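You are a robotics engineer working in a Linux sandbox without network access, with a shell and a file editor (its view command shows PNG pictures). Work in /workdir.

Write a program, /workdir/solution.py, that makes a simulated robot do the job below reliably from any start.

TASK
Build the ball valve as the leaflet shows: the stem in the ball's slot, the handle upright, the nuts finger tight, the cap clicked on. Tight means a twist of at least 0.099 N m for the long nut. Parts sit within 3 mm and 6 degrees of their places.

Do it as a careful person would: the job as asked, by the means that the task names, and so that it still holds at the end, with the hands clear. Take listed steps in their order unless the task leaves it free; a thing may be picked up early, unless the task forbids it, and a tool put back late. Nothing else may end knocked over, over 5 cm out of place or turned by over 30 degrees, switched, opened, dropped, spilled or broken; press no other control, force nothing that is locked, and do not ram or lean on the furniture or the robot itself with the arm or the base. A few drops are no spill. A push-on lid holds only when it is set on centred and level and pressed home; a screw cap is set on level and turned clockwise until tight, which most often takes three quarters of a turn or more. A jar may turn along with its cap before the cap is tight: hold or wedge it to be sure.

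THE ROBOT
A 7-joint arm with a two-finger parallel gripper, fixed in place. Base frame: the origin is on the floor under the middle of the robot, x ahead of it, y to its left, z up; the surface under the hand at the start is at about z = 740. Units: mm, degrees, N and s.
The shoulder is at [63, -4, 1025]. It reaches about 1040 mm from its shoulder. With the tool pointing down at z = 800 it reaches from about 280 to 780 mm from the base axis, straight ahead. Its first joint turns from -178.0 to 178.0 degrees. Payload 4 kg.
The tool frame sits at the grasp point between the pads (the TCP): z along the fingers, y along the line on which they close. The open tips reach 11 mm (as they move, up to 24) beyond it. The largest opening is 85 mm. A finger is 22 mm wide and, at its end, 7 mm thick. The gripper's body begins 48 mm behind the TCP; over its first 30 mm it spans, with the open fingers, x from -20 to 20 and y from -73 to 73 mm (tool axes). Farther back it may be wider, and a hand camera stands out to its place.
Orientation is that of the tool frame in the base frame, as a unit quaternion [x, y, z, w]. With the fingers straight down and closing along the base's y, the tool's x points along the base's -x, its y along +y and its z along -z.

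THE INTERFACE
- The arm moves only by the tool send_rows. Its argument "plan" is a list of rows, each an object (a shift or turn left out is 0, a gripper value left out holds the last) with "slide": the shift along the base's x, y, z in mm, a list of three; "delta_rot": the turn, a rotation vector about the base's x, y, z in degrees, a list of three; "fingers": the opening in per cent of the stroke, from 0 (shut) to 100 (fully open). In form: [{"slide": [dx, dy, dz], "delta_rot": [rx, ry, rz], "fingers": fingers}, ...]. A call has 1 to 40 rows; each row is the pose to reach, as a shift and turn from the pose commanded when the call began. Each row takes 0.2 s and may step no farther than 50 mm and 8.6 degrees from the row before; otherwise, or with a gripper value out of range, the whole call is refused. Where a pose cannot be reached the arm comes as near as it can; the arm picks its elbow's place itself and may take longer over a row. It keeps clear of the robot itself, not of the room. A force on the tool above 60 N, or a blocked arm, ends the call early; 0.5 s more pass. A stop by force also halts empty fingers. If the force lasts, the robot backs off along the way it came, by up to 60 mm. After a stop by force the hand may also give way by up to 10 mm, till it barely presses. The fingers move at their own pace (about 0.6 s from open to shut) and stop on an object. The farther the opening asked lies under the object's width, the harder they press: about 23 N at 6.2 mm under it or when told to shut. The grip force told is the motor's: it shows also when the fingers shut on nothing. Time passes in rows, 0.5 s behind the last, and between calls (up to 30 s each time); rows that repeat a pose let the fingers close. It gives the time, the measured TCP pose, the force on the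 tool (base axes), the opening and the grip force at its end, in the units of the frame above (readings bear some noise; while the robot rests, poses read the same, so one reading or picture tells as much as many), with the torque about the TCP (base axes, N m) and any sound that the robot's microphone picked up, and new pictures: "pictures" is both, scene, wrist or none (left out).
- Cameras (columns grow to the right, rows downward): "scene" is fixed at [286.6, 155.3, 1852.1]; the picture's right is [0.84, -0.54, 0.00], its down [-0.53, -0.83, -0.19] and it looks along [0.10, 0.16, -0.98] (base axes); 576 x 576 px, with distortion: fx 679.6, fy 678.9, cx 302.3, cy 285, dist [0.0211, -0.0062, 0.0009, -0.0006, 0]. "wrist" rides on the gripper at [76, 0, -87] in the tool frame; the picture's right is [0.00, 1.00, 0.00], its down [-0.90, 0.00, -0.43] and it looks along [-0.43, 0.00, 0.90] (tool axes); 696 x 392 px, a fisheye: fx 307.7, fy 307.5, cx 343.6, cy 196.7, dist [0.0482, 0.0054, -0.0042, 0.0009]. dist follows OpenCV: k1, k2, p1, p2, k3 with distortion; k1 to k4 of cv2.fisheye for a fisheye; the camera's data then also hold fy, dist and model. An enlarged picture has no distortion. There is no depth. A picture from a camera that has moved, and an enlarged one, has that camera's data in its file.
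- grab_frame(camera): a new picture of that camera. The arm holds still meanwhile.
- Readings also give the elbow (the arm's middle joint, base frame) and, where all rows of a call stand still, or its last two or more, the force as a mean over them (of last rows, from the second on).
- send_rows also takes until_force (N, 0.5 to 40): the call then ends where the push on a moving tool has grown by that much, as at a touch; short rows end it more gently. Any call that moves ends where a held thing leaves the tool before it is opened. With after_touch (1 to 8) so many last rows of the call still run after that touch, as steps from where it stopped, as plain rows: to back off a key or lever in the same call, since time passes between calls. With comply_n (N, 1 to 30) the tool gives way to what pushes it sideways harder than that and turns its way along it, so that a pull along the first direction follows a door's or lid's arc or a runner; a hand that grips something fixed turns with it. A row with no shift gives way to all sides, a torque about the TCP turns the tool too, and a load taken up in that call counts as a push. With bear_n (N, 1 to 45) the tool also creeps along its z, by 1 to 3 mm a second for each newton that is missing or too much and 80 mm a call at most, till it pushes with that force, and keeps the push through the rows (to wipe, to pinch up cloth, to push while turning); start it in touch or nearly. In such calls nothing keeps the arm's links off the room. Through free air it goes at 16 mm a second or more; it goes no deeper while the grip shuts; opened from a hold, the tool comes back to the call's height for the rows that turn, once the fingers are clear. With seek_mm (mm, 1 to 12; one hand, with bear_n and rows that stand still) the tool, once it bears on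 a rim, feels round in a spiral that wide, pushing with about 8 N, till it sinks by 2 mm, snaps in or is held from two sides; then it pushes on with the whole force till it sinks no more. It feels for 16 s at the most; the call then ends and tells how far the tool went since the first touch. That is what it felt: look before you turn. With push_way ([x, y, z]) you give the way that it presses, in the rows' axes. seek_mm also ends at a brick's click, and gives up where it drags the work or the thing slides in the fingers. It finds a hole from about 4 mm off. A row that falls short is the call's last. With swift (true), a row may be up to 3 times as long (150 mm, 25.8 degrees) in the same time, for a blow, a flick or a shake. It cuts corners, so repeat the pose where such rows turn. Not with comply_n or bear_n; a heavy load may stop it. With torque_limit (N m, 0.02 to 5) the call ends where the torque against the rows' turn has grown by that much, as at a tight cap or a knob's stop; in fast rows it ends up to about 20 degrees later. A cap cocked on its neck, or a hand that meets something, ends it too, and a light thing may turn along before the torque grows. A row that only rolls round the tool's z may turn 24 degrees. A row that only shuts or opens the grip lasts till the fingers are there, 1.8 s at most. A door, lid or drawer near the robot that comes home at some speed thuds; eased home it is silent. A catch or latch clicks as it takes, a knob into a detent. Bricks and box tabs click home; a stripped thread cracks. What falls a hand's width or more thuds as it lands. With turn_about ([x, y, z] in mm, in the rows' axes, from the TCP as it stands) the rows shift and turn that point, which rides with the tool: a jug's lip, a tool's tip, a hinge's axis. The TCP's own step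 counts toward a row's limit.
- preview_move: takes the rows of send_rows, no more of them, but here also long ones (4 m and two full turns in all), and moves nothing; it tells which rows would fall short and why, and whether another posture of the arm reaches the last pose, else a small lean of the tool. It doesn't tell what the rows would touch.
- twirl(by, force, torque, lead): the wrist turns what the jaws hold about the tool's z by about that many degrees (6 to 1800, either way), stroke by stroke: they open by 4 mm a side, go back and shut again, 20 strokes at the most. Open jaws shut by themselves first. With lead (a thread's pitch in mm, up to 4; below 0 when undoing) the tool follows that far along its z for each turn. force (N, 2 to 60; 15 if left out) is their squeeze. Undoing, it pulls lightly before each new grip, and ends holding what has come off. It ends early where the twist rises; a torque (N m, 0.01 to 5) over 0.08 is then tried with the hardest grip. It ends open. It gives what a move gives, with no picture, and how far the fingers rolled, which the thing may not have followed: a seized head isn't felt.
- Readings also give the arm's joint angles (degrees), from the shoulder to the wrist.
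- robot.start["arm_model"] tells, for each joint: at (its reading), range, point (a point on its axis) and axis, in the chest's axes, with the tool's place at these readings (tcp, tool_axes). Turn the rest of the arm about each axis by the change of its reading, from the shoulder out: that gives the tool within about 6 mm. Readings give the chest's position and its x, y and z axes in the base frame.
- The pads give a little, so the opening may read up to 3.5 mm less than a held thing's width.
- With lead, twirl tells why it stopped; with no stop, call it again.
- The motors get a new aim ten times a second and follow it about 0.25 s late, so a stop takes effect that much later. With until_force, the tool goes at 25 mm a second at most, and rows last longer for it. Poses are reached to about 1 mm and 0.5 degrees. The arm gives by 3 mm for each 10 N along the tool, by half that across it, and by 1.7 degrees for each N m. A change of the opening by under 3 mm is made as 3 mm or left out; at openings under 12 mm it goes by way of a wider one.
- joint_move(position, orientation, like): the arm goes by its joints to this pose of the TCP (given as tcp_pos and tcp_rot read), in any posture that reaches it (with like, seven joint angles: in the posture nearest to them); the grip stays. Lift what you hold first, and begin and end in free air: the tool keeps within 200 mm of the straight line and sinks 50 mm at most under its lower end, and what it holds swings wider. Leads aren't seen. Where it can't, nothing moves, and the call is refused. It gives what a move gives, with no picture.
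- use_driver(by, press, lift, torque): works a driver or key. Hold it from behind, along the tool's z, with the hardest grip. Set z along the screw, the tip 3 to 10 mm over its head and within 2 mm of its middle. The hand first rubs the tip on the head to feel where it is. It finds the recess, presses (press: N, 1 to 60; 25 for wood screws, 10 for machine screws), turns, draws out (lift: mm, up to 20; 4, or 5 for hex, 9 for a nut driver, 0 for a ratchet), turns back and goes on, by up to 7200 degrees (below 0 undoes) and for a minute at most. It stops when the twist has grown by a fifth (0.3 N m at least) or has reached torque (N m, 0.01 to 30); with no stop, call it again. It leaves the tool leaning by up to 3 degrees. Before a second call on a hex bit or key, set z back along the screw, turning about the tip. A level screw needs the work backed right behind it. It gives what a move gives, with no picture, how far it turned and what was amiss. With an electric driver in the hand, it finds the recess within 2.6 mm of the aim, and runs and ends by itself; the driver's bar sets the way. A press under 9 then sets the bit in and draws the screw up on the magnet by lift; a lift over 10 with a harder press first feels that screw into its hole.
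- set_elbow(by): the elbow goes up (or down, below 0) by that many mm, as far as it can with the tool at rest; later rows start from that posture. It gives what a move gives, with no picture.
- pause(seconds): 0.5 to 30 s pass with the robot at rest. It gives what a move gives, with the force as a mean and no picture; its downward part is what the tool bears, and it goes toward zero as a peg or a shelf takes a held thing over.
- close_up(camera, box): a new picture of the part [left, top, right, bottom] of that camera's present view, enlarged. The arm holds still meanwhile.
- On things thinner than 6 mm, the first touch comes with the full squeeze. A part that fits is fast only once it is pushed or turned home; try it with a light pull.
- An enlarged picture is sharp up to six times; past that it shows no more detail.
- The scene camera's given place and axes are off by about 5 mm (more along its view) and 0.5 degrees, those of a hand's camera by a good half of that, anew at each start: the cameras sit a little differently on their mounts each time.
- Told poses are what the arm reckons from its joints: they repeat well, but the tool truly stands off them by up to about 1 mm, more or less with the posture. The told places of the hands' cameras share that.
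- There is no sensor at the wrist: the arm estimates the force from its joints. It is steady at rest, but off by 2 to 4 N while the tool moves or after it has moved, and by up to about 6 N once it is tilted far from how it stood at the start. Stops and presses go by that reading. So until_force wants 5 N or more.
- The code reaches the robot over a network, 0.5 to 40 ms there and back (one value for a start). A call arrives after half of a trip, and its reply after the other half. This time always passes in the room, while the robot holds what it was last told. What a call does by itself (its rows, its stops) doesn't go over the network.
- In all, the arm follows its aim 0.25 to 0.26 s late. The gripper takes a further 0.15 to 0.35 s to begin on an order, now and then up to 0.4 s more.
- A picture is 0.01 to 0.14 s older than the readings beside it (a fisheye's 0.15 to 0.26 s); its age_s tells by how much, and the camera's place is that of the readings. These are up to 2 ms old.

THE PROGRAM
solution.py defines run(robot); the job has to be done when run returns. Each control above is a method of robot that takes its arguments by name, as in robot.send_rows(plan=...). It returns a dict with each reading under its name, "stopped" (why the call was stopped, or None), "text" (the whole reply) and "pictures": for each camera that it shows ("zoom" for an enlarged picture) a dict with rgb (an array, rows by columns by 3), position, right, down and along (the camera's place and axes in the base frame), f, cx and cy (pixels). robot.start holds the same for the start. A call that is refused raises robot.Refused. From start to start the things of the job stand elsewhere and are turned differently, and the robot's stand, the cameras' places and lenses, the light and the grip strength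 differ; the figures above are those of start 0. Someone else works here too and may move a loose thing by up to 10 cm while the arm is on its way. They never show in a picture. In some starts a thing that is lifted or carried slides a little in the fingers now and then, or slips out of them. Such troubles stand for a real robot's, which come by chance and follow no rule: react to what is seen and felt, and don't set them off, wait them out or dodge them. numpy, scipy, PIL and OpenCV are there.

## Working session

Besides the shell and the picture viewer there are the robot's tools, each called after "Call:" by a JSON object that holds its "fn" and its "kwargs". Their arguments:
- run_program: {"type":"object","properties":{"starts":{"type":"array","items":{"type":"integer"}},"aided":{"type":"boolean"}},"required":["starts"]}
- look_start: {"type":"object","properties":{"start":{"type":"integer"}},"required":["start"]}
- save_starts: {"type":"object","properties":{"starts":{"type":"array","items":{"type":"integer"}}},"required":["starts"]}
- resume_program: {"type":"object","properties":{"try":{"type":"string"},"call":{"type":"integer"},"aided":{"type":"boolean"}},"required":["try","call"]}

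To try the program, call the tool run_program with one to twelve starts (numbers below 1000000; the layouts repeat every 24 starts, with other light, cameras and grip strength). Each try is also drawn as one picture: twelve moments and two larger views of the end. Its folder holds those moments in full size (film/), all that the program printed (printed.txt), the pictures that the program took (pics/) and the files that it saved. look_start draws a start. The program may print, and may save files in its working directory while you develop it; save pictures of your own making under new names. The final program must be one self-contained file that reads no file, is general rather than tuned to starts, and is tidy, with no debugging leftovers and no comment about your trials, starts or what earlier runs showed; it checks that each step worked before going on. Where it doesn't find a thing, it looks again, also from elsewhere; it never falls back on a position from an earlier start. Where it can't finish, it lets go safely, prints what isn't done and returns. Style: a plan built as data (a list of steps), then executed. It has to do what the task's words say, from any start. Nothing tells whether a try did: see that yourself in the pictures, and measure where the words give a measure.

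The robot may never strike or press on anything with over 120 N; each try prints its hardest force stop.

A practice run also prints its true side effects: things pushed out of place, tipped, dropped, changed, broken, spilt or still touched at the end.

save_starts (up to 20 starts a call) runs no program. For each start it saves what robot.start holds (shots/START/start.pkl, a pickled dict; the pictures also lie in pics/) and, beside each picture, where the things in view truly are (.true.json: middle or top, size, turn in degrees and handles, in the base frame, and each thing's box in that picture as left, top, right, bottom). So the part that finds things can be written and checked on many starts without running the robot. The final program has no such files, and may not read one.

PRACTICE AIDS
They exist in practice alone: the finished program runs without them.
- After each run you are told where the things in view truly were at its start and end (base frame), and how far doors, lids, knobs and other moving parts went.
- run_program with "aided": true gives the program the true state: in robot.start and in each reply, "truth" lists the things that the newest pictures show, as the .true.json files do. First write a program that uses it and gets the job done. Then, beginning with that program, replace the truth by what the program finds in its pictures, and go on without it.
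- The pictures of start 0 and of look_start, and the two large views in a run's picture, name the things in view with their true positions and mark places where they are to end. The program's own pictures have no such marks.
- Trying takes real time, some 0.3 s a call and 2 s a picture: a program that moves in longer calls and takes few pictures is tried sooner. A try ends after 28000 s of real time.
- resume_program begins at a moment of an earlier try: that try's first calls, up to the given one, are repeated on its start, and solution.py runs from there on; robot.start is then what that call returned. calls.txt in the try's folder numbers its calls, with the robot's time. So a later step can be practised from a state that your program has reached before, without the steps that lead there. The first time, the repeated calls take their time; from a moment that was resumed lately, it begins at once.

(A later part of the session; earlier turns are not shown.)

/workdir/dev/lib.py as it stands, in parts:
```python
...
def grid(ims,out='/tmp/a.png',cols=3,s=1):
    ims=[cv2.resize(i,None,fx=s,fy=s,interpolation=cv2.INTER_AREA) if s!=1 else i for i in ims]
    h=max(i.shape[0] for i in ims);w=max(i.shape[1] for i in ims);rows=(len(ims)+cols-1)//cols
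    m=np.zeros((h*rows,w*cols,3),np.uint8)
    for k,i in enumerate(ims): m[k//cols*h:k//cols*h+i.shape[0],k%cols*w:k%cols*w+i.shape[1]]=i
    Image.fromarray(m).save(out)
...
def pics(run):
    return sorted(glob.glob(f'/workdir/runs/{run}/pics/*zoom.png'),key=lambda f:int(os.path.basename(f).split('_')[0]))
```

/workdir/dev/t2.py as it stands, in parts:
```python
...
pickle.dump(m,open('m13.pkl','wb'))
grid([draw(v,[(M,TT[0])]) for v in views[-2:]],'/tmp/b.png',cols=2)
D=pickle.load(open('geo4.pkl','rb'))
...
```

Call:
{"fn": "run_program", "kwargs": {"starts": [120,121,122,123,124,125,126,127,128,129,130,131], "aided": false}}

```text
start 120: the program ran to its end; ended at 2426 s after 1051 calls; force stops 0; side effects: none; picture: runs/057_start120/film.png
truly, at the start (base frame, mm): body seal middle [358.0, 597.0, 755.0], turned -47.0 degrees; body seal middle [299.0, 658.0, 755.0], turned -47.0 degrees; ball seat middle [316.0, 405.0, 746.0], turned 109.0 degrees; ball seat middle [294.0, 495.0, 745.0], turned -65.0 degrees; slotted ball middle [218.0, 387.0, 756.0], turned -95.0 degrees; centre body middle [361.0, 214.0, 763.0], turned -112.0 degrees; upper valve end middle [99.0, 509.0, 755.0], turned -144.0 degrees; stud washer middle [601.0, 357.0, 747.0], turned -44.0 degrees; stud washer middle [629.0, 332.0, 755.0], turned -45.0 degrees; stud washer middle [650.0, 255.0, 747.0], turned -40.0 degrees; stud washer middle [616.0, 289.0, 747.0], turned -15.0 degrees; valve stem middle [472.0, 250.0, 752.0], turned -45.0 degrees; gland ring middle [512.0, 216.0, 757.0], turned -45.0 degrees; wing handle middle [549.0, 180.0, 781.0], turned -45.0 degrees; long nut middle [778.0, 226.0, 746.0], turned -43.0 degrees; long nut middle [536.0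, 469.0, 746.0], turned 174.0 degrees
truly, at the end (base frame, mm): body seal middle [435.0, 435.0, 779.0], turned -72.0 degrees; centre body middle [432.0, 431.0, 804.0], turned -44.0 degrees; upper valve end middle [435.0, 435.0, 836.0], turned 136.0 degrees; stud washer middle [435.0, 394.0, 838.0], turned 10.0 degrees; stud washer middle [393.0, 435.0, 838.0], turned 55.0 degrees; stud washer middle [476.0, 435.0, 838.0], turned 73.0 degrees; valve stem middle [404.0, 403.0, 802.0], turned -44.0 degrees; gland ring middle [399.0, 398.0, 802.0], turned 136.0 degrees; wing handle middle [392.0, 392.0, 801.0], turned 136.0 degrees; long nut middle [394.0, 435.0, 851.0], turned -57.0 degrees; long nut middle [435.0, 394.0, 851.0], turned 127.0 degrees; long nut middle [476.0, 435.0, 851.0], turned -58.0 degrees; long nut middle [435.0, 476.0, 851.0], turned 119.0 degrees; stem cap middle [385.0, 383.0, 801.0], turned -44.0 degrees; ball valve leaflet middle [666.0, 532.0, 873.0], turned -45.0 degrees
centre body: the body has been moved
upper seal: the seal slipped out of the fingers
washer 3: the fingers did not get hold of the washer
washer 4: the fingers did not get hold of the washer
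handle: the handle slipped out of the fingers
The valve is built.

start 121: the program ran to its end; ended at 2319 s after 956 calls; force stops 0; side effects: none; picture: runs/057_start121/film.png
truly, at the start (base frame, mm): body seal middle [353.0, 531.0, 755.0], turned -45.0 degrees; body seal middle [298.0, 586.0, 755.0], turned -45.0 degrees; ball seat middle [473.0, 496.0, 746.0], turned -6.0 degrees; ball seat middle [290.0, 462.0, 745.0], turned -38.0 degrees; slotted ball middle [167.0, 597.0, 756.0], turned 83.0 degrees; centre body middle [366.0, 239.0, 763.0], turned 57.0 degrees; upper valve end middle [161.0, 399.0, 755.0], turned 5.0 degrees; stud washer middle [558.0, 262.0, 747.0], turned -47.0 degrees; stud washer middle [623.0, 233.0, 747.0], turned -49.0 degrees; stud washer middle [665.0, 226.0, 755.0], turned -45.0 degrees; stud washer middle [700.0, 191.0, 755.0], turned -45.0 degrees; valve stem middle [482.0, 166.0, 752.0], turned -41.0 degrees; gland ring middle [512.0, 146.0, 757.0], turned -45.0 degrees; wing handle middle [549.0, 109.0, 781.0], turned -45.0 degrees; long nut middle [360.0, 452.0, 746.0], turned -101.0 degrees; long nut middle [558.0, -5.0, 746.0], turned 154.0 degrees
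truly, at the end (base frame, mm): body seal middle [435.0, 364.0, 779.0], turned -39.0 degrees; ball seat middle [435.0, 364.0, 820.0], turned -44.0 degrees; slotted ball middle [436.0, 365.0, 803.0], turned -44.0 degrees; centre body middle [432.0, 361.0, 804.0], turned -45.0 degrees; upper valve end middle [435.0, 364.0, 836.0], turned -45.0 degrees; stud washer middle [435.0, 323.0, 838.0], turned -88.0 degrees; stud washer middle [393.0, 364.0, 838.0], turned 33.0 degrees; stud washer middle [435.0, 405.0, 838.0], turned -146.0 degrees; stud washer middle [476.0, 364.0, 838.0], turned -125.0 degrees; valve stem middle [404.0, 332.0, 802.0], turned -45.0 degrees; gland ring middle [399.0, 328.0, 802.0], turned 135.0 degrees; wing handle middle [393.0, 321.0, 801.0], turned 135.0 degrees; long nut middle [476.0, 364.0, 851.0], turned 113.0 degrees; long nut middle [435.0, 323.0, 851.0], turned -117.0 degrees; long nut middle [435.0, 405.0, 851.0], turned -72.0 degrees; long nut middle [394.0, 364.0, 851.0], turned 173.0 degrees
lower seat, cup up: the seat has been moved
washer 3: the washer cannot be gripped where it lies
washer 3: the washer cannot be gripped where it lies
The valve is built.

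start 122: the program ran to its end; ended at 2401 s after 1013 calls; force stops 0; side effects: none; picture: runs/057_start122/film.png
truly, at the start (base frame, mm): body seal middle [317.0, 566.0, 755.0], turned -45.0 degrees; body seal middle [262.0, 622.0, 755.0], turned -45.0 degrees; ball seat middle [221.0, 342.0, 746.0], turned -57.0 degrees; ball seat middle [224.0, 555.0, 745.0], turned -70.0 degrees; slotted ball middle [166.0, 673.0, 756.0], turned 64.0 degrees; centre body middle [261.0, 458.0, 763.0], turned -125.0 degrees; upper valve end middle [95.0, 456.0, 755.0], turned -83.0 degrees; stud washer middle [559.0, 332.0, 755.0], turned -45.0 degrees; stud washer middle [535.0, 298.0, 747.0], turned -56.0 degrees; stud washer middle [633.0, 243.0, 747.0], turned -46.0 degrees; stud washer middle [602.0, 286.0, 747.0], turned -57.0 degrees; valve stem middle [436.0, 214.0, 752.0], turned -45.0 degrees; gland ring middle [477.0, 181.0, 757.0], turned -45.0 degrees; wing handle middle [513.0, 144.0, 781.0], turned -45.0 degrees; long nut middle [428.0, 527.0, 746.0], turned 164.0 degrees; long nut middle [401.0, 233.0, 750.0], turned 141.0 degrees
truly, at the end (base frame, mm): body seal middle [400.0, 400.0, 779.0], turned -51.0 degrees; slotted ball middle [400.0, 400.0, 803.0], turned -43.0 degrees; centre body middle [396.0, 396.0, 804.0], turned -44.0 degrees; upper valve end middle [399.0, 400.0, 836.0], turned -44.0 degrees; stud washer middle [399.0, 440.0, 838.0], turned -165.0 degrees; stud washer middle [399.0, 358.0, 838.0], turned 35.0 degrees; stud washer middle [358.0, 399.0, 838.0], turned -120.0 degrees; stud washer middle [440.0, 400.0, 838.0], turned -135.0 degrees; valve stem middle [368.0, 367.0, 802.0], turned -44.0 degrees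; gland ring middle [364.0, 363.0, 802.0], turned 136.0 degrees; wing handle middle [357.0, 356.0, 801.0], turned 136.0 degrees; long nut middle [358.0, 400.0, 851.0], turned 124.0 degrees; long nut middle [399.0, 441.0, 851.0], turned 61.0 degrees; long nut middle [440.0, 400.0, 851.0], turned -1.0 degrees; long nut middle [399.0, 359.0, 851.0], turned -177.0 degrees; stem cap middle [349.0, 348.0, 801.0], turned -43.0 degrees
washer 1: the fingers did not get hold of the washer
The valve is built.

start 123: the program ran to its end; ended at 2470 s after 1058 calls; force stops 0; side effects: none; picture: runs/057_start123/film.png
truly, at the start (base frame, mm): body seal middle [318.0, 700.0, 755.0], turned -42.0 degrees; body seal middle [261.0, 763.0, 755.0], turned -42.0 degrees; ball seat middle [505.0, 587.0, 746.0], turned -146.0 degrees; ball seat middle [201.0, 627.0, 745.0], turned -33.0 degrees; slotted ball middle [143.0, 583.0, 756.0], turned -128.0 degrees; centre body middle [237.0, 458.0, 763.0], turned -81.0 degrees; upper valve end middle [88.0, 704.0, 755.0], turned -15.0 degrees; stud washer middle [559.0, 474.0, 755.0], turned -45.0 degrees; stud washer middle [600.0, 370.0, 747.0], turned -46.0 degrees; stud washer middle [612.0, 411.0, 747.0], turned -34.0 degrees; stud washer middle [651.0, 378.0, 747.0], turned -39.0 degrees; valve stem middle [436.0, 356.0, 752.0], turned -45.0 degrees; gland ring middle [477.0, 323.0, 757.0], turned -45.0 degrees; wing handle middle [513.0, 286.0, 781.0], turned -45.0 degrees; long nut middle [538.0, 356.0, 746.0], turned -174.0 degrees; long nut middle [642.0, 206.0, 746.0], turned 133.0 degrees
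truly, at the end (base frame, mm): body seal middle [400.0, 541.0, 779.0], turned -96.0 degrees; slotted ball middle [400.0, 542.0, 803.0], turned -45.0 degrees; centre body middle [397.0, 538.0, 804.0], turned -45.0 degrees; upper valve end middle [400.0, 541.0, 836.0], turned -45.0 degrees; stud washer middle [441.0, 541.0, 838.0], turned -125.0 degrees; stud washer middle [358.0, 541.0, 838.0], turned -117.0 degrees; stud washer middle [399.0, 500.0, 838.0], turned -165.0 degrees; valve stem middle [369.0, 510.0, 802.0], turned -45.0 degrees; gland ring middle [364.0, 505.0, 802.0], turned 134.0 degrees; wing handle middle [357.0, 499.0, 801.0], turned 135.0 degrees; long nut middle [399.0, 582.0, 851.0], turned -72.0 degrees; long nut middle [440.0, 541.0, 851.0], turned 171.0 degrees; long nut middle [358.0, 541.0, 851.0], turned 177.0 degrees; long nut middle [399.0, 500.0, 851.0], turned -63.0 degrees; stem cap middle [349.0, 490.0, 801.0], turned -45.0 degrees
lower seal: the seal slipped out of the fingers
nut 2: the nut slipped out of the fingers
The valve is built.

start 124: the program ran to its end; ended at 3255 s after 1388 calls; force stops 0; side effects: none; picture: runs/057_start124/film.png
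truly, at the start (base frame, mm): body seal middle [248.0, 639.0, 755.0], turned -49.0 degrees; body seal middle [191.0, 692.0, 755.0], turned -45.0 degrees; ball seat middle [221.0, 300.0, 746.0], turned -59.0 degrees; ball seat middle [193.0, 568.0, 745.0], turned -73.0 degrees; slotted ball middle [251.0, 409.0, 756.0], turned 147.0 degrees; centre body middle [348.0, 588.0, 763.0], turned 28.0 degrees; upper valve end middle [132.0, 464.0, 755.0], turned -89.0 degrees; stud washer middle [466.0, 368.0, 747.0], turned -26.0 degrees; stud washer middle [502.0, 332.0, 747.0], turned -53.0 degrees; stud washer middle [559.0, 332.0, 755.0], turned -45.0 degrees; stud washer middle [595.0, 296.0, 755.0], turned -48.0 degrees; valve stem middle [366.0, 285.0, 752.0], turned -45.0 degrees; gland ring middle [406.0, 252.0, 757.0], turned -45.0 degrees; wing handle middle [443.0, 215.0, 781.0], turned -45.0 degrees; long nut middle [668.0, 256.0, 746.0], turned 31.0 degrees; long nut middle [542.0, 289.0, 752.0], turned 160.0 degrees
truly, at the end (base frame, mm): body seal middle [329.0, 471.0, 780.0], turned -23.0 degrees; slotted ball middle [329.0, 471.0, 803.0], turned -39.0 degrees; centre body middle [326.0, 467.0, 804.0], turned -45.0 degrees; upper valve end middle [329.0, 471.0, 837.0], turned -135.0 degrees; stud washer middle [288.0, 471.0, 839.0], turned -121.0 degrees; stud washer middle [328.0, 429.0, 839.0], turned 120.0 degrees; valve stem middle [297.0, 438.0, 802.0], turned -47.0 degrees; gland ring middle [293.0, 433.0, 802.0], turned 134.0 degrees; wing handle middle [286.0, 427.0, 802.0], turned 135.0 degrees; long nut middle [288.0, 470.0, 852.0], turned -148.0 degrees; long nut middle [329.0, 429.0, 852.0], turned 65.0 degrees; long nut middle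 [370.0, 470.0, 851.0], turned -144.0 degrees; long nut middle [329.0, 511.0, 851.0], turned -10.0 degrees; stem cap middle [277.0, 419.0, 802.0], turned -47.0 degrees
lower seat, cup up: the seat has been moved
nut 2: the nut does not sit right
nut 2: the nut does not sit right
nut 2: the nut does not sit right
nut 2: the nut does not sit right
nut 2: the nut does not sit right
nut 2: the nut does not sit right
nut 2: the nut does not sit right
nut 2: the nut does not sit right
nut 2: the nut does not sit right
nut 2: the nut does not sit right
nut 2: the nut does not sit right
nut 2: the nut does not sit right
nut 2: the nut does not sit right
nut 2: the nut does not sit right
nut 2: the nut does not sit right
nut 2: the nut does not sit right
nut 2: the nut does not sit right
nut 2: the nut does not sit right
The valve is built.

start 125: the program ran to its end; ended at 2627 s after 1143 calls; force stops 0; side effects: none; picture: runs/057_start125/film.png
truly, at the start (base frame, mm): body seal middle [286.0, 666.0, 755.0], turned -47.0 degrees; body seal middle [227.0, 728.0, 755.0], turned -45.0 degrees; ball seat middle [324.0, 722.0, 746.0], turned -54.0 degrees; ball seat middle [173.0, 634.0, 745.0], turned -38.0 degrees; slotted ball middle [375.0, 616.0, 756.0], turned -140.0 degrees; centre body middle [217.0, 554.0, 763.0], turned -151.0 degrees; upper valve end middle [48.0, 620.0, 755.0], turned 89.0 degrees; stud washer middle [497.0, 418.0, 747.0], turned -50.0 degrees; stud washer middle [554.0, 379.0, 747.0], turned -42.0 degrees; stud washer middle [581.0, 335.0, 747.0], turned -39.0 degrees; stud washer middle [629.0, 332.0, 755.0], turned -45.0 degrees; valve stem middle [401.0, 320.0, 752.0], turned -45.0 degrees; gland ring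 middle [441.0, 287.0, 757.0], turned -45.0 degrees; wing handle middle [478.0, 250.0, 781.0], turned -45.0 degrees; long nut middle [370.0, 350.0, 746.0], turned 180.0 degrees; long nut middle [654.0, 264.0, 746.0], turned -19.0 degrees
truly, at the end (base frame, mm): body seal middle [365.0, 506.0, 779.0], turned -72.0 degrees; ball seat middle [365.0, 506.0, 820.0], turned -45.0 degrees; slotted ball middle [365.0, 506.0, 803.0], turned -44.0 degrees; centre body middle [361.0, 503.0, 804.0], turned -44.0 degrees; upper valve end middle [364.0, 506.0, 836.0], turned 45.0 degrees; stud washer middle [364.0, 546.0, 838.0], turned -48.0 degrees; stud washer middle [405.0, 506.0, 838.0], turned 16.0 degrees; stud washer middle [365.0, 465.0, 838.0], turned 156.0 degrees; stud washer middle [323.0, 505.0, 838.0], turned -99.0 degrees; valve stem middle [333.0, 474.0, 802.0], turned -44.0 degrees; gland ring middle [328.0, 469.0, 802.0], turned 137.0 degrees; wing handle middle [322.0, 463.0, 801.0], turned 136.0 degrees; long nut middle [364.0, 465.0, 851.0], turned 120.0 degrees; long nut middle [405.0, 506.0, 851.0], turned 168.0 degrees; long nut middle [364.0, 547.0, 851.0], turned 165.0 degrees; long nut middle [323.0, 506.0, 851.0], turned -10.0 degrees
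washer 2: the fingers did not get hold of the washer
washer 4: the fingers did not get hold of the washer
washer 4: the fingers did not get hold of the washer
nut 2: the nut slipped out of the fingers
gland ring: the ring slipped out of the fingers
gland ring: the ring slipped out of the fingers
gland ring: the ring slipped out of the fingers
The valve is built.

start 126: the program ran to its end; ended at 2293 s after 950 calls; force stops 0; side effects: none; picture: runs/057_start126/film.png
truly, at the start (base frame, mm): body seal middle [579.0, 117.0, 755.0], turned -91.0 degrees; body seal middle [575.0, 204.0, 755.0], turned -90.0 degrees; ball seat middle [344.0, 134.0, 746.0], turned -22.0 degrees; ball seat middle [497.0, 202.0, 745.0], turned -64.0 degrees; slotted ball middle [446.0, 78.0, 756.0], turned 110.0 degrees; centre body middle [329.0, -107.0, 763.0], turned -70.0 degrees; upper valve end middle [344.0, 288.0, 755.0], turned -5.0 degrees; stud washer middle [580.0, -210.0, 755.0], turned -90.0 degrees; stud washer middle [558.0, -274.0, 747.0], turned -94.0 degrees; stud washer middle [562.0, -310.0, 753.0], turned -94.0 degrees; stud washer middle [580.0, -360.0, 755.0], turned -90.0 degrees; valve stem middle [410.0, -207.0, 752.0], turned -90.0 degrees; gland ring middle [415.0, -259.0, 757.0], turned -90.0 degrees; wing handle middle [415.0, -311.0, 781.0], turned -90.0 degrees; long nut middle [636.0, -86.0, 746.0], turned -38.0 degrees; long nut middle [473.0, -185.0, 746.0], turned 0.0 degrees
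truly, at the end (base frame, mm): body seal middle [515.0, -50.0, 779.0], turned -123.0 degrees; ball seat middle [516.0, -50.0, 820.0], turned -67.0 degrees; slotted ball middle [516.0, -50.0, 803.0], turned -90.0 degrees; centre body middle [511.0, -50.0, 804.0], turned -90.0 degrees; upper valve end middle [515.0, -50.0, 836.0], turned 0.0 degrees; stud washer middle [544.0, -21.0, 838.0], turned -80.0 degrees; stud washer middle [486.0, -79.0, 838.0], turned -15.0 degrees; stud washer middle [544.0, -79.0, 838.0], turned 61.0 degrees; stud washer middle [486.0, -21.0, 838.0], turned -169.0 degrees; valve stem middle [471.0, -50.0, 802.0], turned -89.0 degrees; gland ring middle [464.0, -51.0, 802.0], turned 90.0 degrees; wing handle middle [455.0, -51.0, 801.0], turned -89.0 degrees; long nut middle [486.0, -21.0, 851.0], turned 78.0 degrees; long nut middle [544.0, -21.0, 851.0], turned 72.0 degrees; long nut middle [544.0, -79.0, 851.0], turned -166.0 degrees; long nut middle [486.0, -79.0, 851.0], turned 138.0 degrees
upper end: the end has been moved
washer 2: the fingers did not get hold of the washer
The valve is built.

start 127: the program ran to its end; ended at 2311 s after 919 calls; force stops 0; side effects: none; picture: runs/057_start127/film.png
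truly, at the start (base frame, mm): body seal middle [317.0, 566.0, 755.0], turned -45.0 degrees; body seal middle [262.0, 622.0, 755.0], turned -45.0 degrees; ball seat middle [266.0, 338.0, 746.0], turned 101.0 degrees; ball seat middle [225.0, 409.0, 745.0], turned -46.0 degrees; slotted ball middle [290.0, 491.0, 756.0], turned -86.0 degrees; centre body middle [353.0, 250.0, 763.0], turned -115.0 degrees; upper valve end middle [97.0, 509.0, 755.0], turned 125.0 degrees; stud washer middle [559.0, 332.0, 755.0], turned -45.0 degrees; stud washer middle [567.0, 286.0, 747.0], turned -42.0 degrees; stud washer middle [530.0, 295.0, 747.0], turned -50.0 degrees; stud washer middle [665.0, 226.0, 755.0], turned -45.0 degrees; valve stem middle [450.0, 202.0, 752.0], turned -45.0 degrees; gland ring middle [477.0, 181.0, 757.0], turned -45.0 degrees; wing handle middle [513.0, 144.0, 781.0], turned -45.0 degrees; long nut middle [367.0, 132.0, 746.0], turned -137.0 degrees; long nut middle [589.0, 54.0, 746.0], turned 90.0 degrees
truly, at the end (base frame, mm): body seal middle [400.0, 400.0, 779.0], turned -41.0 degrees; slotted ball middle [400.0, 400.0, 803.0], turned -44.0 degrees; centre body middle [397.0, 397.0, 804.0], turned -44.0 degrees; upper valve end middle [399.0, 400.0, 836.0], turned 135.0 degrees; stud washer middle [358.0, 399.0, 838.0], turned -74.0 degrees; stud washer middle [440.0, 400.0, 838.0], turned -107.0 degrees; stud washer middle [400.0, 440.0, 838.0], turned 45.0 degrees; stud washer middle [399.0, 358.0, 838.0], turned -144.0 degrees; valve stem middle [369.0, 368.0, 802.0], turned -45.0 degrees; gland ring middle [364.0, 363.0, 802.0], turned 135.0 degrees; wing handle middle [357.0, 357.0, 801.0], turned 135.0 degrees; long nut middle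 [399.0, 441.0, 851.0], turned 111.0 degrees; long nut middle [399.0, 359.0, 851.0], turned 2.0 degrees; long nut middle [440.0, 400.0, 851.0], turned 114.0 degrees; long nut middle [358.0, 400.0, 851.0], turned 176.0 degrees; stem cap middle [349.0, 348.0, 801.0], turned -45.0 degrees
The valve is built.

start 128: the program ran to its end; ended at 2679 s after 1168 calls; force stops 1, the hardest at 60 N; side effects: none; picture: runs/057_start128/film.png
truly, at the start (base frame, mm): body seal middle [256.0, 636.0, 755.0], turned -47.0 degrees; body seal middle [191.0, 692.0, 755.0], turned -45.0 degrees; ball seat middle [390.0, 560.0, 746.0], turned 21.0 degrees; ball seat middle [123.0, 652.0, 745.0], turned -43.0 degrees; slotted ball middle [119.0, 453.0, 756.0], turned -68.0 degrees; centre body middle [2.0, 703.0, 763.0], turned 64.0 degrees; upper valve end middle [103.0, 808.0, 755.0], turned 142.0 degrees; stud washer middle [470.0, 368.0, 747.0], turned -53.0 degrees; stud washer middle [523.0, 368.0, 755.0], turned -45.0 degrees; stud washer middle [551.0, 303.0, 747.0], turned -40.0 degrees; stud washer middle [594.0, 297.0, 755.0], turned -45.0 degrees; valve stem middle [366.0, 285.0, 752.0], turned -45.0 degrees; gland ring middle [406.0, 252.0, 757.0], turned -45.0 degrees; wing handle middle [443.0, 215.0, 781.0], turned -45.0 degrees; long nut middle [260.0, 374.0, 746.0], turned 5.0 degrees; long nut middle [253.0, 281.0, 746.0], turned 31.0 degrees
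truly, at the end (base frame, mm): body seal middle [329.0, 471.0, 779.0], turned -45.0 degrees; ball seat middle [329.0, 470.0, 820.0], turned -58.0 degrees; slotted ball middle [329.0, 471.0, 803.0], turned -44.0 degrees; centre body middle [326.0, 467.0, 804.0], turned -44.0 degrees; upper valve end middle [329.0, 471.0, 836.0], turned -45.0 degrees; stud washer middle [287.0, 470.0, 838.0], turned -71.0 degrees; stud washer middle [328.0, 511.0, 838.0], turned 34.0 degrees; stud washer middle [328.0, 429.0, 838.0], turned 144.0 degrees; stud washer middle [370.0, 471.0, 838.0], turned -75.0 degrees; valve stem middle [298.0, 438.0, 802.0], turned -45.0 degrees; gland ring middle [293.0, 434.0, 802.0], turned 135.0 degrees; wing handle middle [286.0, 427.0, 801.0], turned 136.0 degrees; long nut middle [329.0, 429.0, 851.0], turned 173.0 degrees; long nut middle [329.0, 511.0, 851.0], turned 108.0 degrees; long nut middle [370.0, 470.0, 851.0], turned -127.0 degrees; long nut middle [288.0, 470.0, 851.0], turned -63.0 degrees
stem: the fingers did not get hold of the stem
washer 1: the fingers did not get hold of the washer
washer 2: the fingers did not get hold of the washer
washer 4: the washer has slid in the fingers
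washer 4: the fingers did not get hold of the washer
washer 4: the fingers did not get hold of the washer
The valve is built.

start 129: the program ran to its end; ended at 2544 s after 1079 calls; force stops 0; side effects: none; picture: runs/057_start129/film.png
truly, at the start (base frame, mm): body seal middle [575.0, 276.0, 755.0], turned -90.0 degrees; body seal middle [575.0, 354.0, 755.0], turned -90.0 degrees; ball seat middle [597.0, 202.0, 746.0], turned -117.0 degrees; ball seat middle [504.0, 286.0, 745.0], turned -90.0 degrees; slotted ball middle [309.0, 409.0, 756.0], turned -97.0 degrees; centre body middle [411.0, 500.0, 763.0], turned 129.0 degrees; upper valve end middle [385.0, 310.0, 755.0], turned 34.0 degrees; stud washer middle [536.0, -118.0, 747.0], turned -98.0 degrees; stud washer middle [570.0, -92.0, 747.0], turned -90.0 degrees; stud washer middle [535.0, -158.0, 747.0], turned -95.0 degrees; stud washer middle [568.0, -210.0, 755.0], turned -90.0 degrees; valve stem middle [410.0, -57.0, 752.0], turned -90.0 degrees; gland ring middle [415.0, -109.0, 757.0], turned -90.0 degrees; wing handle middle [415.0, -161.0, 781.0], turned -90.0 degrees; long nut middle [665.0, -108.0, 746.0], turned -169.0 degrees; long nut middle [426.0, 159.0, 746.0], turned -117.0 degrees
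truly, at the end (base frame, mm): body seal middle [516.0, 100.0, 779.0], turned -63.0 degrees; slotted ball middle [516.0, 100.0, 803.0], turned -89.0 degrees; centre body middle [511.0, 99.0, 804.0], turned -90.0 degrees; upper valve end middle [515.0, 100.0, 836.0], turned 90.0 degrees; stud washer middle [544.0, 129.0, 838.0], turned 169.0 degrees; stud washer middle [486.0, 129.0, 838.0], turned 168.0 degrees; stud washer middle [544.0, 71.0, 838.0], turned -170.0 degrees; stud washer middle [486.0, 71.0, 838.0], turned -80.0 degrees; valve stem middle [471.0, 99.0, 802.0], turned -90.0 degrees; gland ring middle [464.0, 99.0, 802.0], turned 90.0 degrees; wing handle middle [455.0, 100.0, 801.0], turned -90.0 degrees; long nut middle [486.0, 129.0, 851.0], turned -43.0 degrees; long nut middle [486.0, 71.0, 851.0], turned 78.0 degrees; long nut middle [544.0, 71.0, 851.0], turned 72.0 degrees; long nut middle [544.0, 129.0, 851.0], turned 73.0 degrees; stem cap middle [444.0, 99.0, 801.0], turned -90.0 degrees
upper seat, cup down: the seat slipped out of the fingers
cap, clicked on: the cap slipped out of the fingers
cap, clicked on: the cap slipped out of the fingers
The valve is built.

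start 130: the program ran to its end; ended at 2788 s after 1288 calls; force stops 0; side effects: none; picture: runs/057_start130/film.png
truly, at the start (base frame, mm): body seal middle [353.0, 602.0, 755.0], turned -45.0 degrees; body seal middle [294.0, 655.0, 755.0], turned -46.0 degrees; ball seat middle [231.0, 707.0, 746.0], turned -53.0 degrees; ball seat middle [227.0, 560.0, 745.0], turned -57.0 degrees; slotted ball middle [275.0, 364.0, 756.0], turned -72.0 degrees; centre body middle [294.0, 491.0, 763.0], turned -127.0 degrees; upper valve end middle [88.0, 606.0, 755.0], turned -51.0 degrees; stud washer middle [578.0, 319.0, 747.0], turned -30.0 degrees; stud washer middle [617.0, 296.0, 747.0], turned -47.0 degrees; stud washer middle [656.0, 251.0, 747.0], turned -65.0 degrees; stud washer middle [700.0, 262.0, 755.0], turned -45.0 degrees; valve stem middle [472.0, 250.0, 752.0], turned -45.0 degrees; gland ring middle [512.0, 216.0, 757.0], turned -45.0 degrees; wing handle middle [549.0, 180.0, 781.0], turned -45.0 degrees; long nut middle [440.0, 123.0, 746.0], turned -100.0 degrees; long nut middle [331.0, 320.0, 746.0], turned 62.0 degrees
truly, at the end (base frame, mm): body seal middle [435.0, 435.0, 779.0], turned -68.0 degrees; ball seat middle [435.0, 435.0, 820.0], turned -66.0 degrees; slotted ball middle [436.0, 436.0, 803.0], turned -45.0 degrees; centre body middle [432.0, 432.0, 804.0], turned -45.0 degrees; upper valve end middle [435.0, 435.0, 836.0], turned -44.0 degrees; stud washer middle [394.0, 435.0, 838.0], turned -26.0 degrees; stud washer middle [435.0, 394.0, 838.0], turned -30.0 degrees; stud washer middle [434.0, 476.0, 838.0], turned -29.0 degrees; stud washer middle [476.0, 436.0, 838.0], turned 55.0 degrees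; valve stem middle [404.0, 404.0, 802.0], turned -45.0 degrees; gland ring middle [399.0, 399.0, 802.0], turned -45.0 degrees; wing handle middle [393.0, 393.0, 801.0], turned -45.0 degrees; long nut middle [435.0, 476.0, 851.0], turned -61.0 degrees; long nut middle [435.0, 394.0, 851.0], turned 121.0 degrees; long nut middle [476.0, 435.0, 851.0], turned -101.0 degrees; long nut middle [394.0, 435.0, 851.0], turned -57.0 degrees
washer 1: the fingers did not get hold of the washer
washer 1: the fingers did not get hold of the washer
washer 4: the fingers did not get hold of the washer
washer 4: the fingers did not get hold of the washer
washer 4: the fingers did not get hold of the washer
washer 4: the fingers did not get hold of the washer
washer 4: the fingers did not get hold of the washer
washer 4: the fingers did not get hold of the washer
washer 4: the fingers did not get hold of the washer
washer 4: the fingers did not get hold of the washer
washer 4: the washer slipped out of the fingers
The valve is built.

start 131: the program ran to its end; ended at 2342 s after 976 calls; force stops 0; side effects: none; picture: runs/057_start131/film.png
truly, at the start (base frame, mm): body seal middle [360.0, 607.0, 755.0], turned -43.0 degrees; body seal middle [299.0, 670.0, 755.0], turned -47.0 degrees; ball seat middle [282.0, 498.0, 746.0], turned 105.0 degrees; ball seat middle [222.0, 564.0, 745.0], turned -9.0 degrees; slotted ball middle [35.0, 563.0, 756.0], turned 173.0 degrees; centre body middle [356.0, 283.0, 763.0], turned -69.0 degrees; upper valve end middle [127.0, 494.0, 755.0], turned 3.0 degrees; stud washer middle [600.0, 354.0, 747.0], turned -56.0 degrees; stud washer middle [617.0, 278.0, 747.0], turned -50.0 degrees; stud washer middle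 [631.0, 333.0, 755.0], turned -40.0 degrees; stud washer middle [688.0, 270.0, 747.0], turned -35.0 degrees; valve stem middle [472.0, 250.0, 752.0], turned -45.0 degrees; gland ring middle [512.0, 216.0, 757.0], turned -45.0 degrees; wing handle middle [549.0, 180.0, 781.0], turned -45.0 degrees; long nut middle [312.0, 430.0, 746.0], turned -145.0 degrees; long nut middle [507.0, 166.0, 752.0], turned -117.0 degrees
truly, at the end (base frame, mm): body seal middle [435.0, 435.0, 779.0], turned -70.0 degrees; centre body middle [432.0, 432.0, 804.0], turned -44.0 degrees; upper valve end middle [435.0, 435.0, 836.0], turned -45.0 degrees; stud washer middle [476.0, 436.0, 838.0], turned -105.0 degrees; stud washer middle [435.0, 476.0, 838.0], turned -177.0 degrees; stud washer middle [394.0, 434.0, 838.0], turned -125.0 degrees; stud washer middle [435.0, 394.0, 838.0], turned 157.0 degrees; valve stem middle [404.0, 403.0, 802.0], turned -44.0 degrees; gland ring middle [399.0, 398.0, 802.0], turned 136.0 degrees; wing handle middle [393.0, 392.0, 801.0], turned -44.0 degrees; long nut middle [435.0, 394.0, 851.0], turned 116.0 degrees; long nut middle [435.0, 476.0, 851.0], turned -65.0 degrees; long nut middle [394.0, 435.0, 851.0], turned 121.0 degrees; long nut middle [476.0, 435.0, 851.0], turned 114.0 degrees; stem cap middle [385.0, 383.0, 801.0], turned -44.0 degrees
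stem: the fingers did not get hold of the stem
The valve is built.
```

```bash
cd /workdir; ls runs/057_start124 runs/057_start124/film | head -40; cat runs/057_start124/printed.txt | head -30; tail -5 runs/057_start124/calls.txt | cut -c1-200
```

```text
runs/057_start124:
calls.txt
film
film.png
pics
printed.txt
solution.py

runs/057_start124/film:
00_0s.png
01_65s.png
02_176s.png
03_276s.png
04_440s.png
05_675s.png
06_1072s.png
07_1365s.png
08_1690s.png
09_2084s.png
10_2781s.png
11_3255s.png
lower seat, cup up: the seat has been moved
nut 2: the nut does not sit right
nut 2: the nut does not sit right
nut 2: the nut does not sit right
nut 2: the nut does not sit right
nut 2: the nut does not sit right
nut 2: the nut does not sit right
nut 2: the nut does not sit right
nut 2: the nut does not sit right
nut 2: the nut does not sit right
nut 2: the nut does not sit right
nut 2: the nut does not sit right
nut 2: the nut does not sit right
nut 2: the nut does not sit right
nut 2: the nut does not sit right
nut 2: the nut does not sit right
nut 2: the nut does not sit right
nut 2: the nut does not sit right
nut 2: the nut does not sit right
The valve is built.
1384 3245.3 s set_elbow
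1385 3246.4 s pause
1386 3246.4 s close_up
1387 3251.6 s send_rows
1388 3255.1 s send_rows
```

View /workdir/runs/057_start124/film.png

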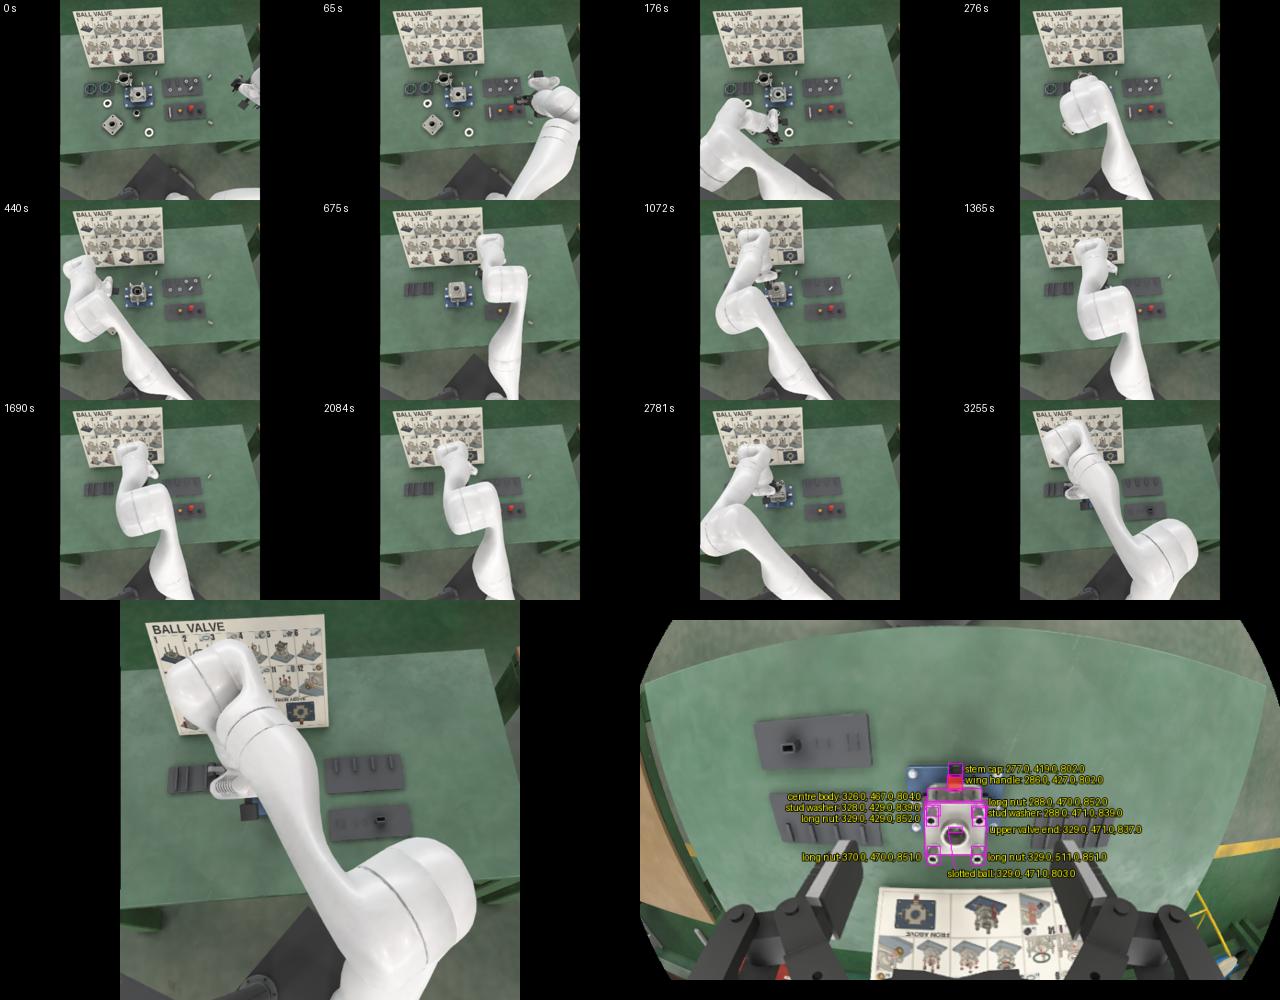

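```bash
cd /workdir; ls runs/057_start124/pics | grep -c png; ls runs/057_start124/pics | head -12; ls runs/057_start124/pics | tail -4; grep -n "twirl" runs/057_start124/calls.txt | head -100 | awk '{printf "%s:%s ", $1,$2}'; echo; cat dev/lib.py | head -60
```

```text
234
000_scene.json
000_scene.png
000_wrist.json
000_wrist.png
004_zoom.json
004_zoom.png
008_zoom.json
008_zoom.png
013_zoom.json
013_zoom.png
017_zoom.json
017_zoom.png
996_zoom.json
996_zoom.png
999_zoom.json
999_zoom.png
599:599:1006.6 600:600:1072.4 601:601:1129.7 672:672:1296.5 673:673:1355.7 681:681:1383.0 688:688:1404.7 701:701:1431.2 708:708:1454.5 721:721:1480.5 728:728:1501.5 741:741:1527.4 748:748:1548.2 761:761:1574.3 768:768:1595.5 781:781:1622.8 788:788:1643.5 801:801:1668.7 808:808:1690.3 821:821:1728.9 828:828:1752.2 841:841:1777.5 848:848:1797.9 861:861:1823.2 868:868:1843.4 881:881:1868.3 888:888:1888.5 901:901:1914.0 908:908:1934.1 921:921:1959.4 928:928:1979.6 941:941:2004.7 948:948:2024.9 961:961:2050.0 968:968:2070.2 981:981:2095.6 988:988:2115.9 1001:1001:2141.6 1008:1008:2162.7 1021:1021:2187.3 1028:1028:2207.4 1041:1041:2234.2 1048:1048:2255.9 1119:1119:2429.6 1120:1120:2493.7 1121:1121:2545.7 1192:1192:2714.4 1193:1193:2781.4 1194:1194:2807.4 1202:1202:2829.8 1206:1206:2861.3 1210:1210:2890.5 1214:1214:2907.2 1218:1218:2925.8 1222:1222:2950.5 1226:1226:2970.7 1230:1230:2989.5 
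import glob,pickle,os
_src=''.join(open(f).read() for f in sorted(glob.glob('/workdir/dev/src/*.py')))
exec(compile(_src,'/tmp/_all.py','exec'));open('/tmp/_all.py','w').write(_src)
np.set_printoptions(precision=2,suppress=True,linewidth=200)
from PIL import Image
def draw(view,items,screens=(),up=1):
    im=np.clip(view.rgb,0,255).astype(np.uint8).copy()
    if up!=1: im=cv2.resize(im,None,fx=up,fy=up,interpolation=cv2.INTER_CUBIC)
    for m,T in items:
        P,uv,n,w=view.trace(m,T,screens)
        for (u,v),ww in zip((uv+.5)*up-.5,w): cv2.circle(im,(int(u*16),int(v*16)),14,(255,0,0) if ww>.55 else (255,0,255),-1,cv2.LINE_AA,4)
    return im
def grid(ims,out='/tmp/a.png',cols=3,s=1):
    ims=[cv2.resize(i,None,fx=s,fy=s,interpolation=cv2.INTER_AREA) if s!=1 else i for i in ims]
    h=max(i.shape[0] for i in ims);w=max(i.shape[1] for i in ims);rows=(len(ims)+cols-1)//cols
    m=np.zeros((h*rows,w*cols,3),np.uint8)
    for k,i in enumerate(ims): m[k//cols*h:k//cols*h+i.shape[0],k%cols*w:k%cols*w+i.shape[1]]=i
    Image.fromarray(m).save(out)
def T6(x): return shift(*x[:3])@turn(*x[3:])
def load(n):
    D=pickle.load(open(f'/workdir/dev/data/g{n}.pkl','rb'));U=[]
    for t in D['truth']:
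        if not any(u['name']==t['name'] and norm(np.subtract(u['centre'],t['centre']))<4 for u in U): U.append(t)
    D['truth']=U;return D
class _R: pass
def unpack(f):
    """a k*.pkl -> dict with job, views"""
    d=pickle.load(open(f,'rb'));S=d['state'];r=_R();r.start=pickle.load(open(os.path.dirname(f)+'/start.pkl','rb'));j=Job(r);j.arm.mount=S['mount']
    F,L,lo,bu=S['bench'];b=j.bench=Bench(F);b.leaflet=L;b.loose=[Thing(KINDS[k],T) for k,T in lo];b.built=[Thing(KINDS[k],T) for k,T in bu]
    if S['held']: j.held=Thing(KINDS[S['held'][0]],S['held'][1])
    d['views']=[View(dict(p,rgb=cv2.imdecode(p['rgb'],1)),S['mount'],[(gripper(int(np.clip(round(o),0,85))),T)]) for p,T,o in d['views']];d['job']=j
    return d
import json
def pic(f,mount=np.eye(4),hand=True):
    """a run's picture as a View (with the open gripper)"""
    d=json.load(open(f[:-4]+'.json'));d['rgb']=np.array(Image.open(f).convert('RGB'))
    v=View(d,mount)
    if hand: v.hand=[(gripper(85),v.told@inv(CAM))]
    return v
CAM=np.eye(4);CAM[:3]=np.array([[0,1,0],[-0.9026,0,-0.4305],[-0.4305,0,0.9026],[76,0,-87]]).T
def pics(run):
    return sorted(glob.glob(f'/workdir/runs/{run}/pics/*zoom.png'),key=lambda f:int(os.path.basename(f).split('_')[0]))
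```

```bash
cd /workdir/dev; cat > /tmp/v.py <<'E'
from lib import *
P=pics('057_start124')
n=lambda f:int(os.path.basename(f).split('_')[0])
print([n(f) for f in P])
E
PYTHONPATH=. python3 /tmp/v.py
```

```text
Traceback (most recent call last):
  File "/tmp/v.py", line 1, in <module>
    from lib import *
  File "/workdir/dev/lib.py", line 3, in <module>
    exec(compile(_src,'/tmp/_all.py','exec'));open('/tmp/_all.py','w').write(_src)
    ~~~~^^^^^^^^^^^^^^^^^^^^^^^^^^^^^^^^^^^^^
  File "/tmp/_all.py", line 10, in <module>
    import cv2
ModuleNotFoundError: No module named 'cv2'
```

```bash
cd /workdir/dev; PYTHONPATH=.:$PYTHONPATH python3 /tmp/v.py
```

```text
[4, 8, 13, 17, 20, 24, 27, 31, 34, 39, 43, 46, 51, 55, 58, 73, 77, 105, 109, 112, 115, 119, 122, 125, 129, 132, 144, 149, 157, 160, 163, 167, 170, 176, 179, 182, 194, 199, 206, 209, 213, 216, 228, 232, 239, 244, 247, 250, 262, 271, 286, 290, 293, 297, 308, 312, 320, 344, 347, 351, 354, 365, 369, 388, 393, 396, 399, 410, 414, 440, 443, 446, 449, 464, 467, 470, 481, 489, 492, 495, 498, 515, 518, 521, 532, 539, 543, 546, 549, 552, 563, 570, 574, 577, 580, 591, 598, 602, 605, 610, 626, 629, 632, 644, 657, 660, 663, 666, 681, 684, 687, 704, 707, 710, 721, 731, 739, 746, 749, 752, 759, 767, 770, 773, 780, 787, 790, 793, 801, 808, 811, 814, 821, 829, 832, 835, 842, 849, 852, 855, 862, 870, 873, 876, 883, 890, 893, 896, 904, 911, 914, 917, 924, 931, 934, 937, 944, 952, 955, 958, 965, 972, 975, 978, 985, 993, 996, 999, 1006, 1013, 1016, 1019, 1026, 1033, 1036, 1039, 1047, 1054, 1057, 1060, 1067, 1074, 1077, 1080, 1087, 1095, 1098, 1101, 1108, 1115, 1119, 1122, 1125, 1141, 1144, 1147, 1163, 1166, 1169, 1180, 1191, 1194, 1197, 1200, 1215, 1218, 1221, 1237, 1240, 1243, 1255, 1266, 1302, 1305, 1308, 1321, 1325, 1333, 1345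, 1349, 1353, 1356, 1368, 1372, 1380, 1383, 1386, 1389, 1403, 1408, 1436, 1455]
```

```bash
cd /workdir/dev; cat > /tmp/v.py <<'E'
from lib import *
R='/workdir/runs/057_start124/pics/'
def im(k):
    a=np.array(Image.open(R+f'{k:03d}_zoom.png').convert('RGB'));a=cv2.resize(a,(400,400),interpolation=cv2.INTER_AREA)
    cv2.putText(a,str(k),(5,20),0,.7,(255,255,0),2);return a
grid([im(k) for k in (58,73,77,105,149,199,232,271,320,440,610,710)],'/tmp/a.png',4)
grid([im(k) for k in (721,731,739,759,1108,1115,1200,1266,1333,1372,1436,1455)],'/tmp/b.png',4)
E
PYTHONPATH=.:$PYTHONPATH python3 /tmp/v.py
```

```text
(no output)
```

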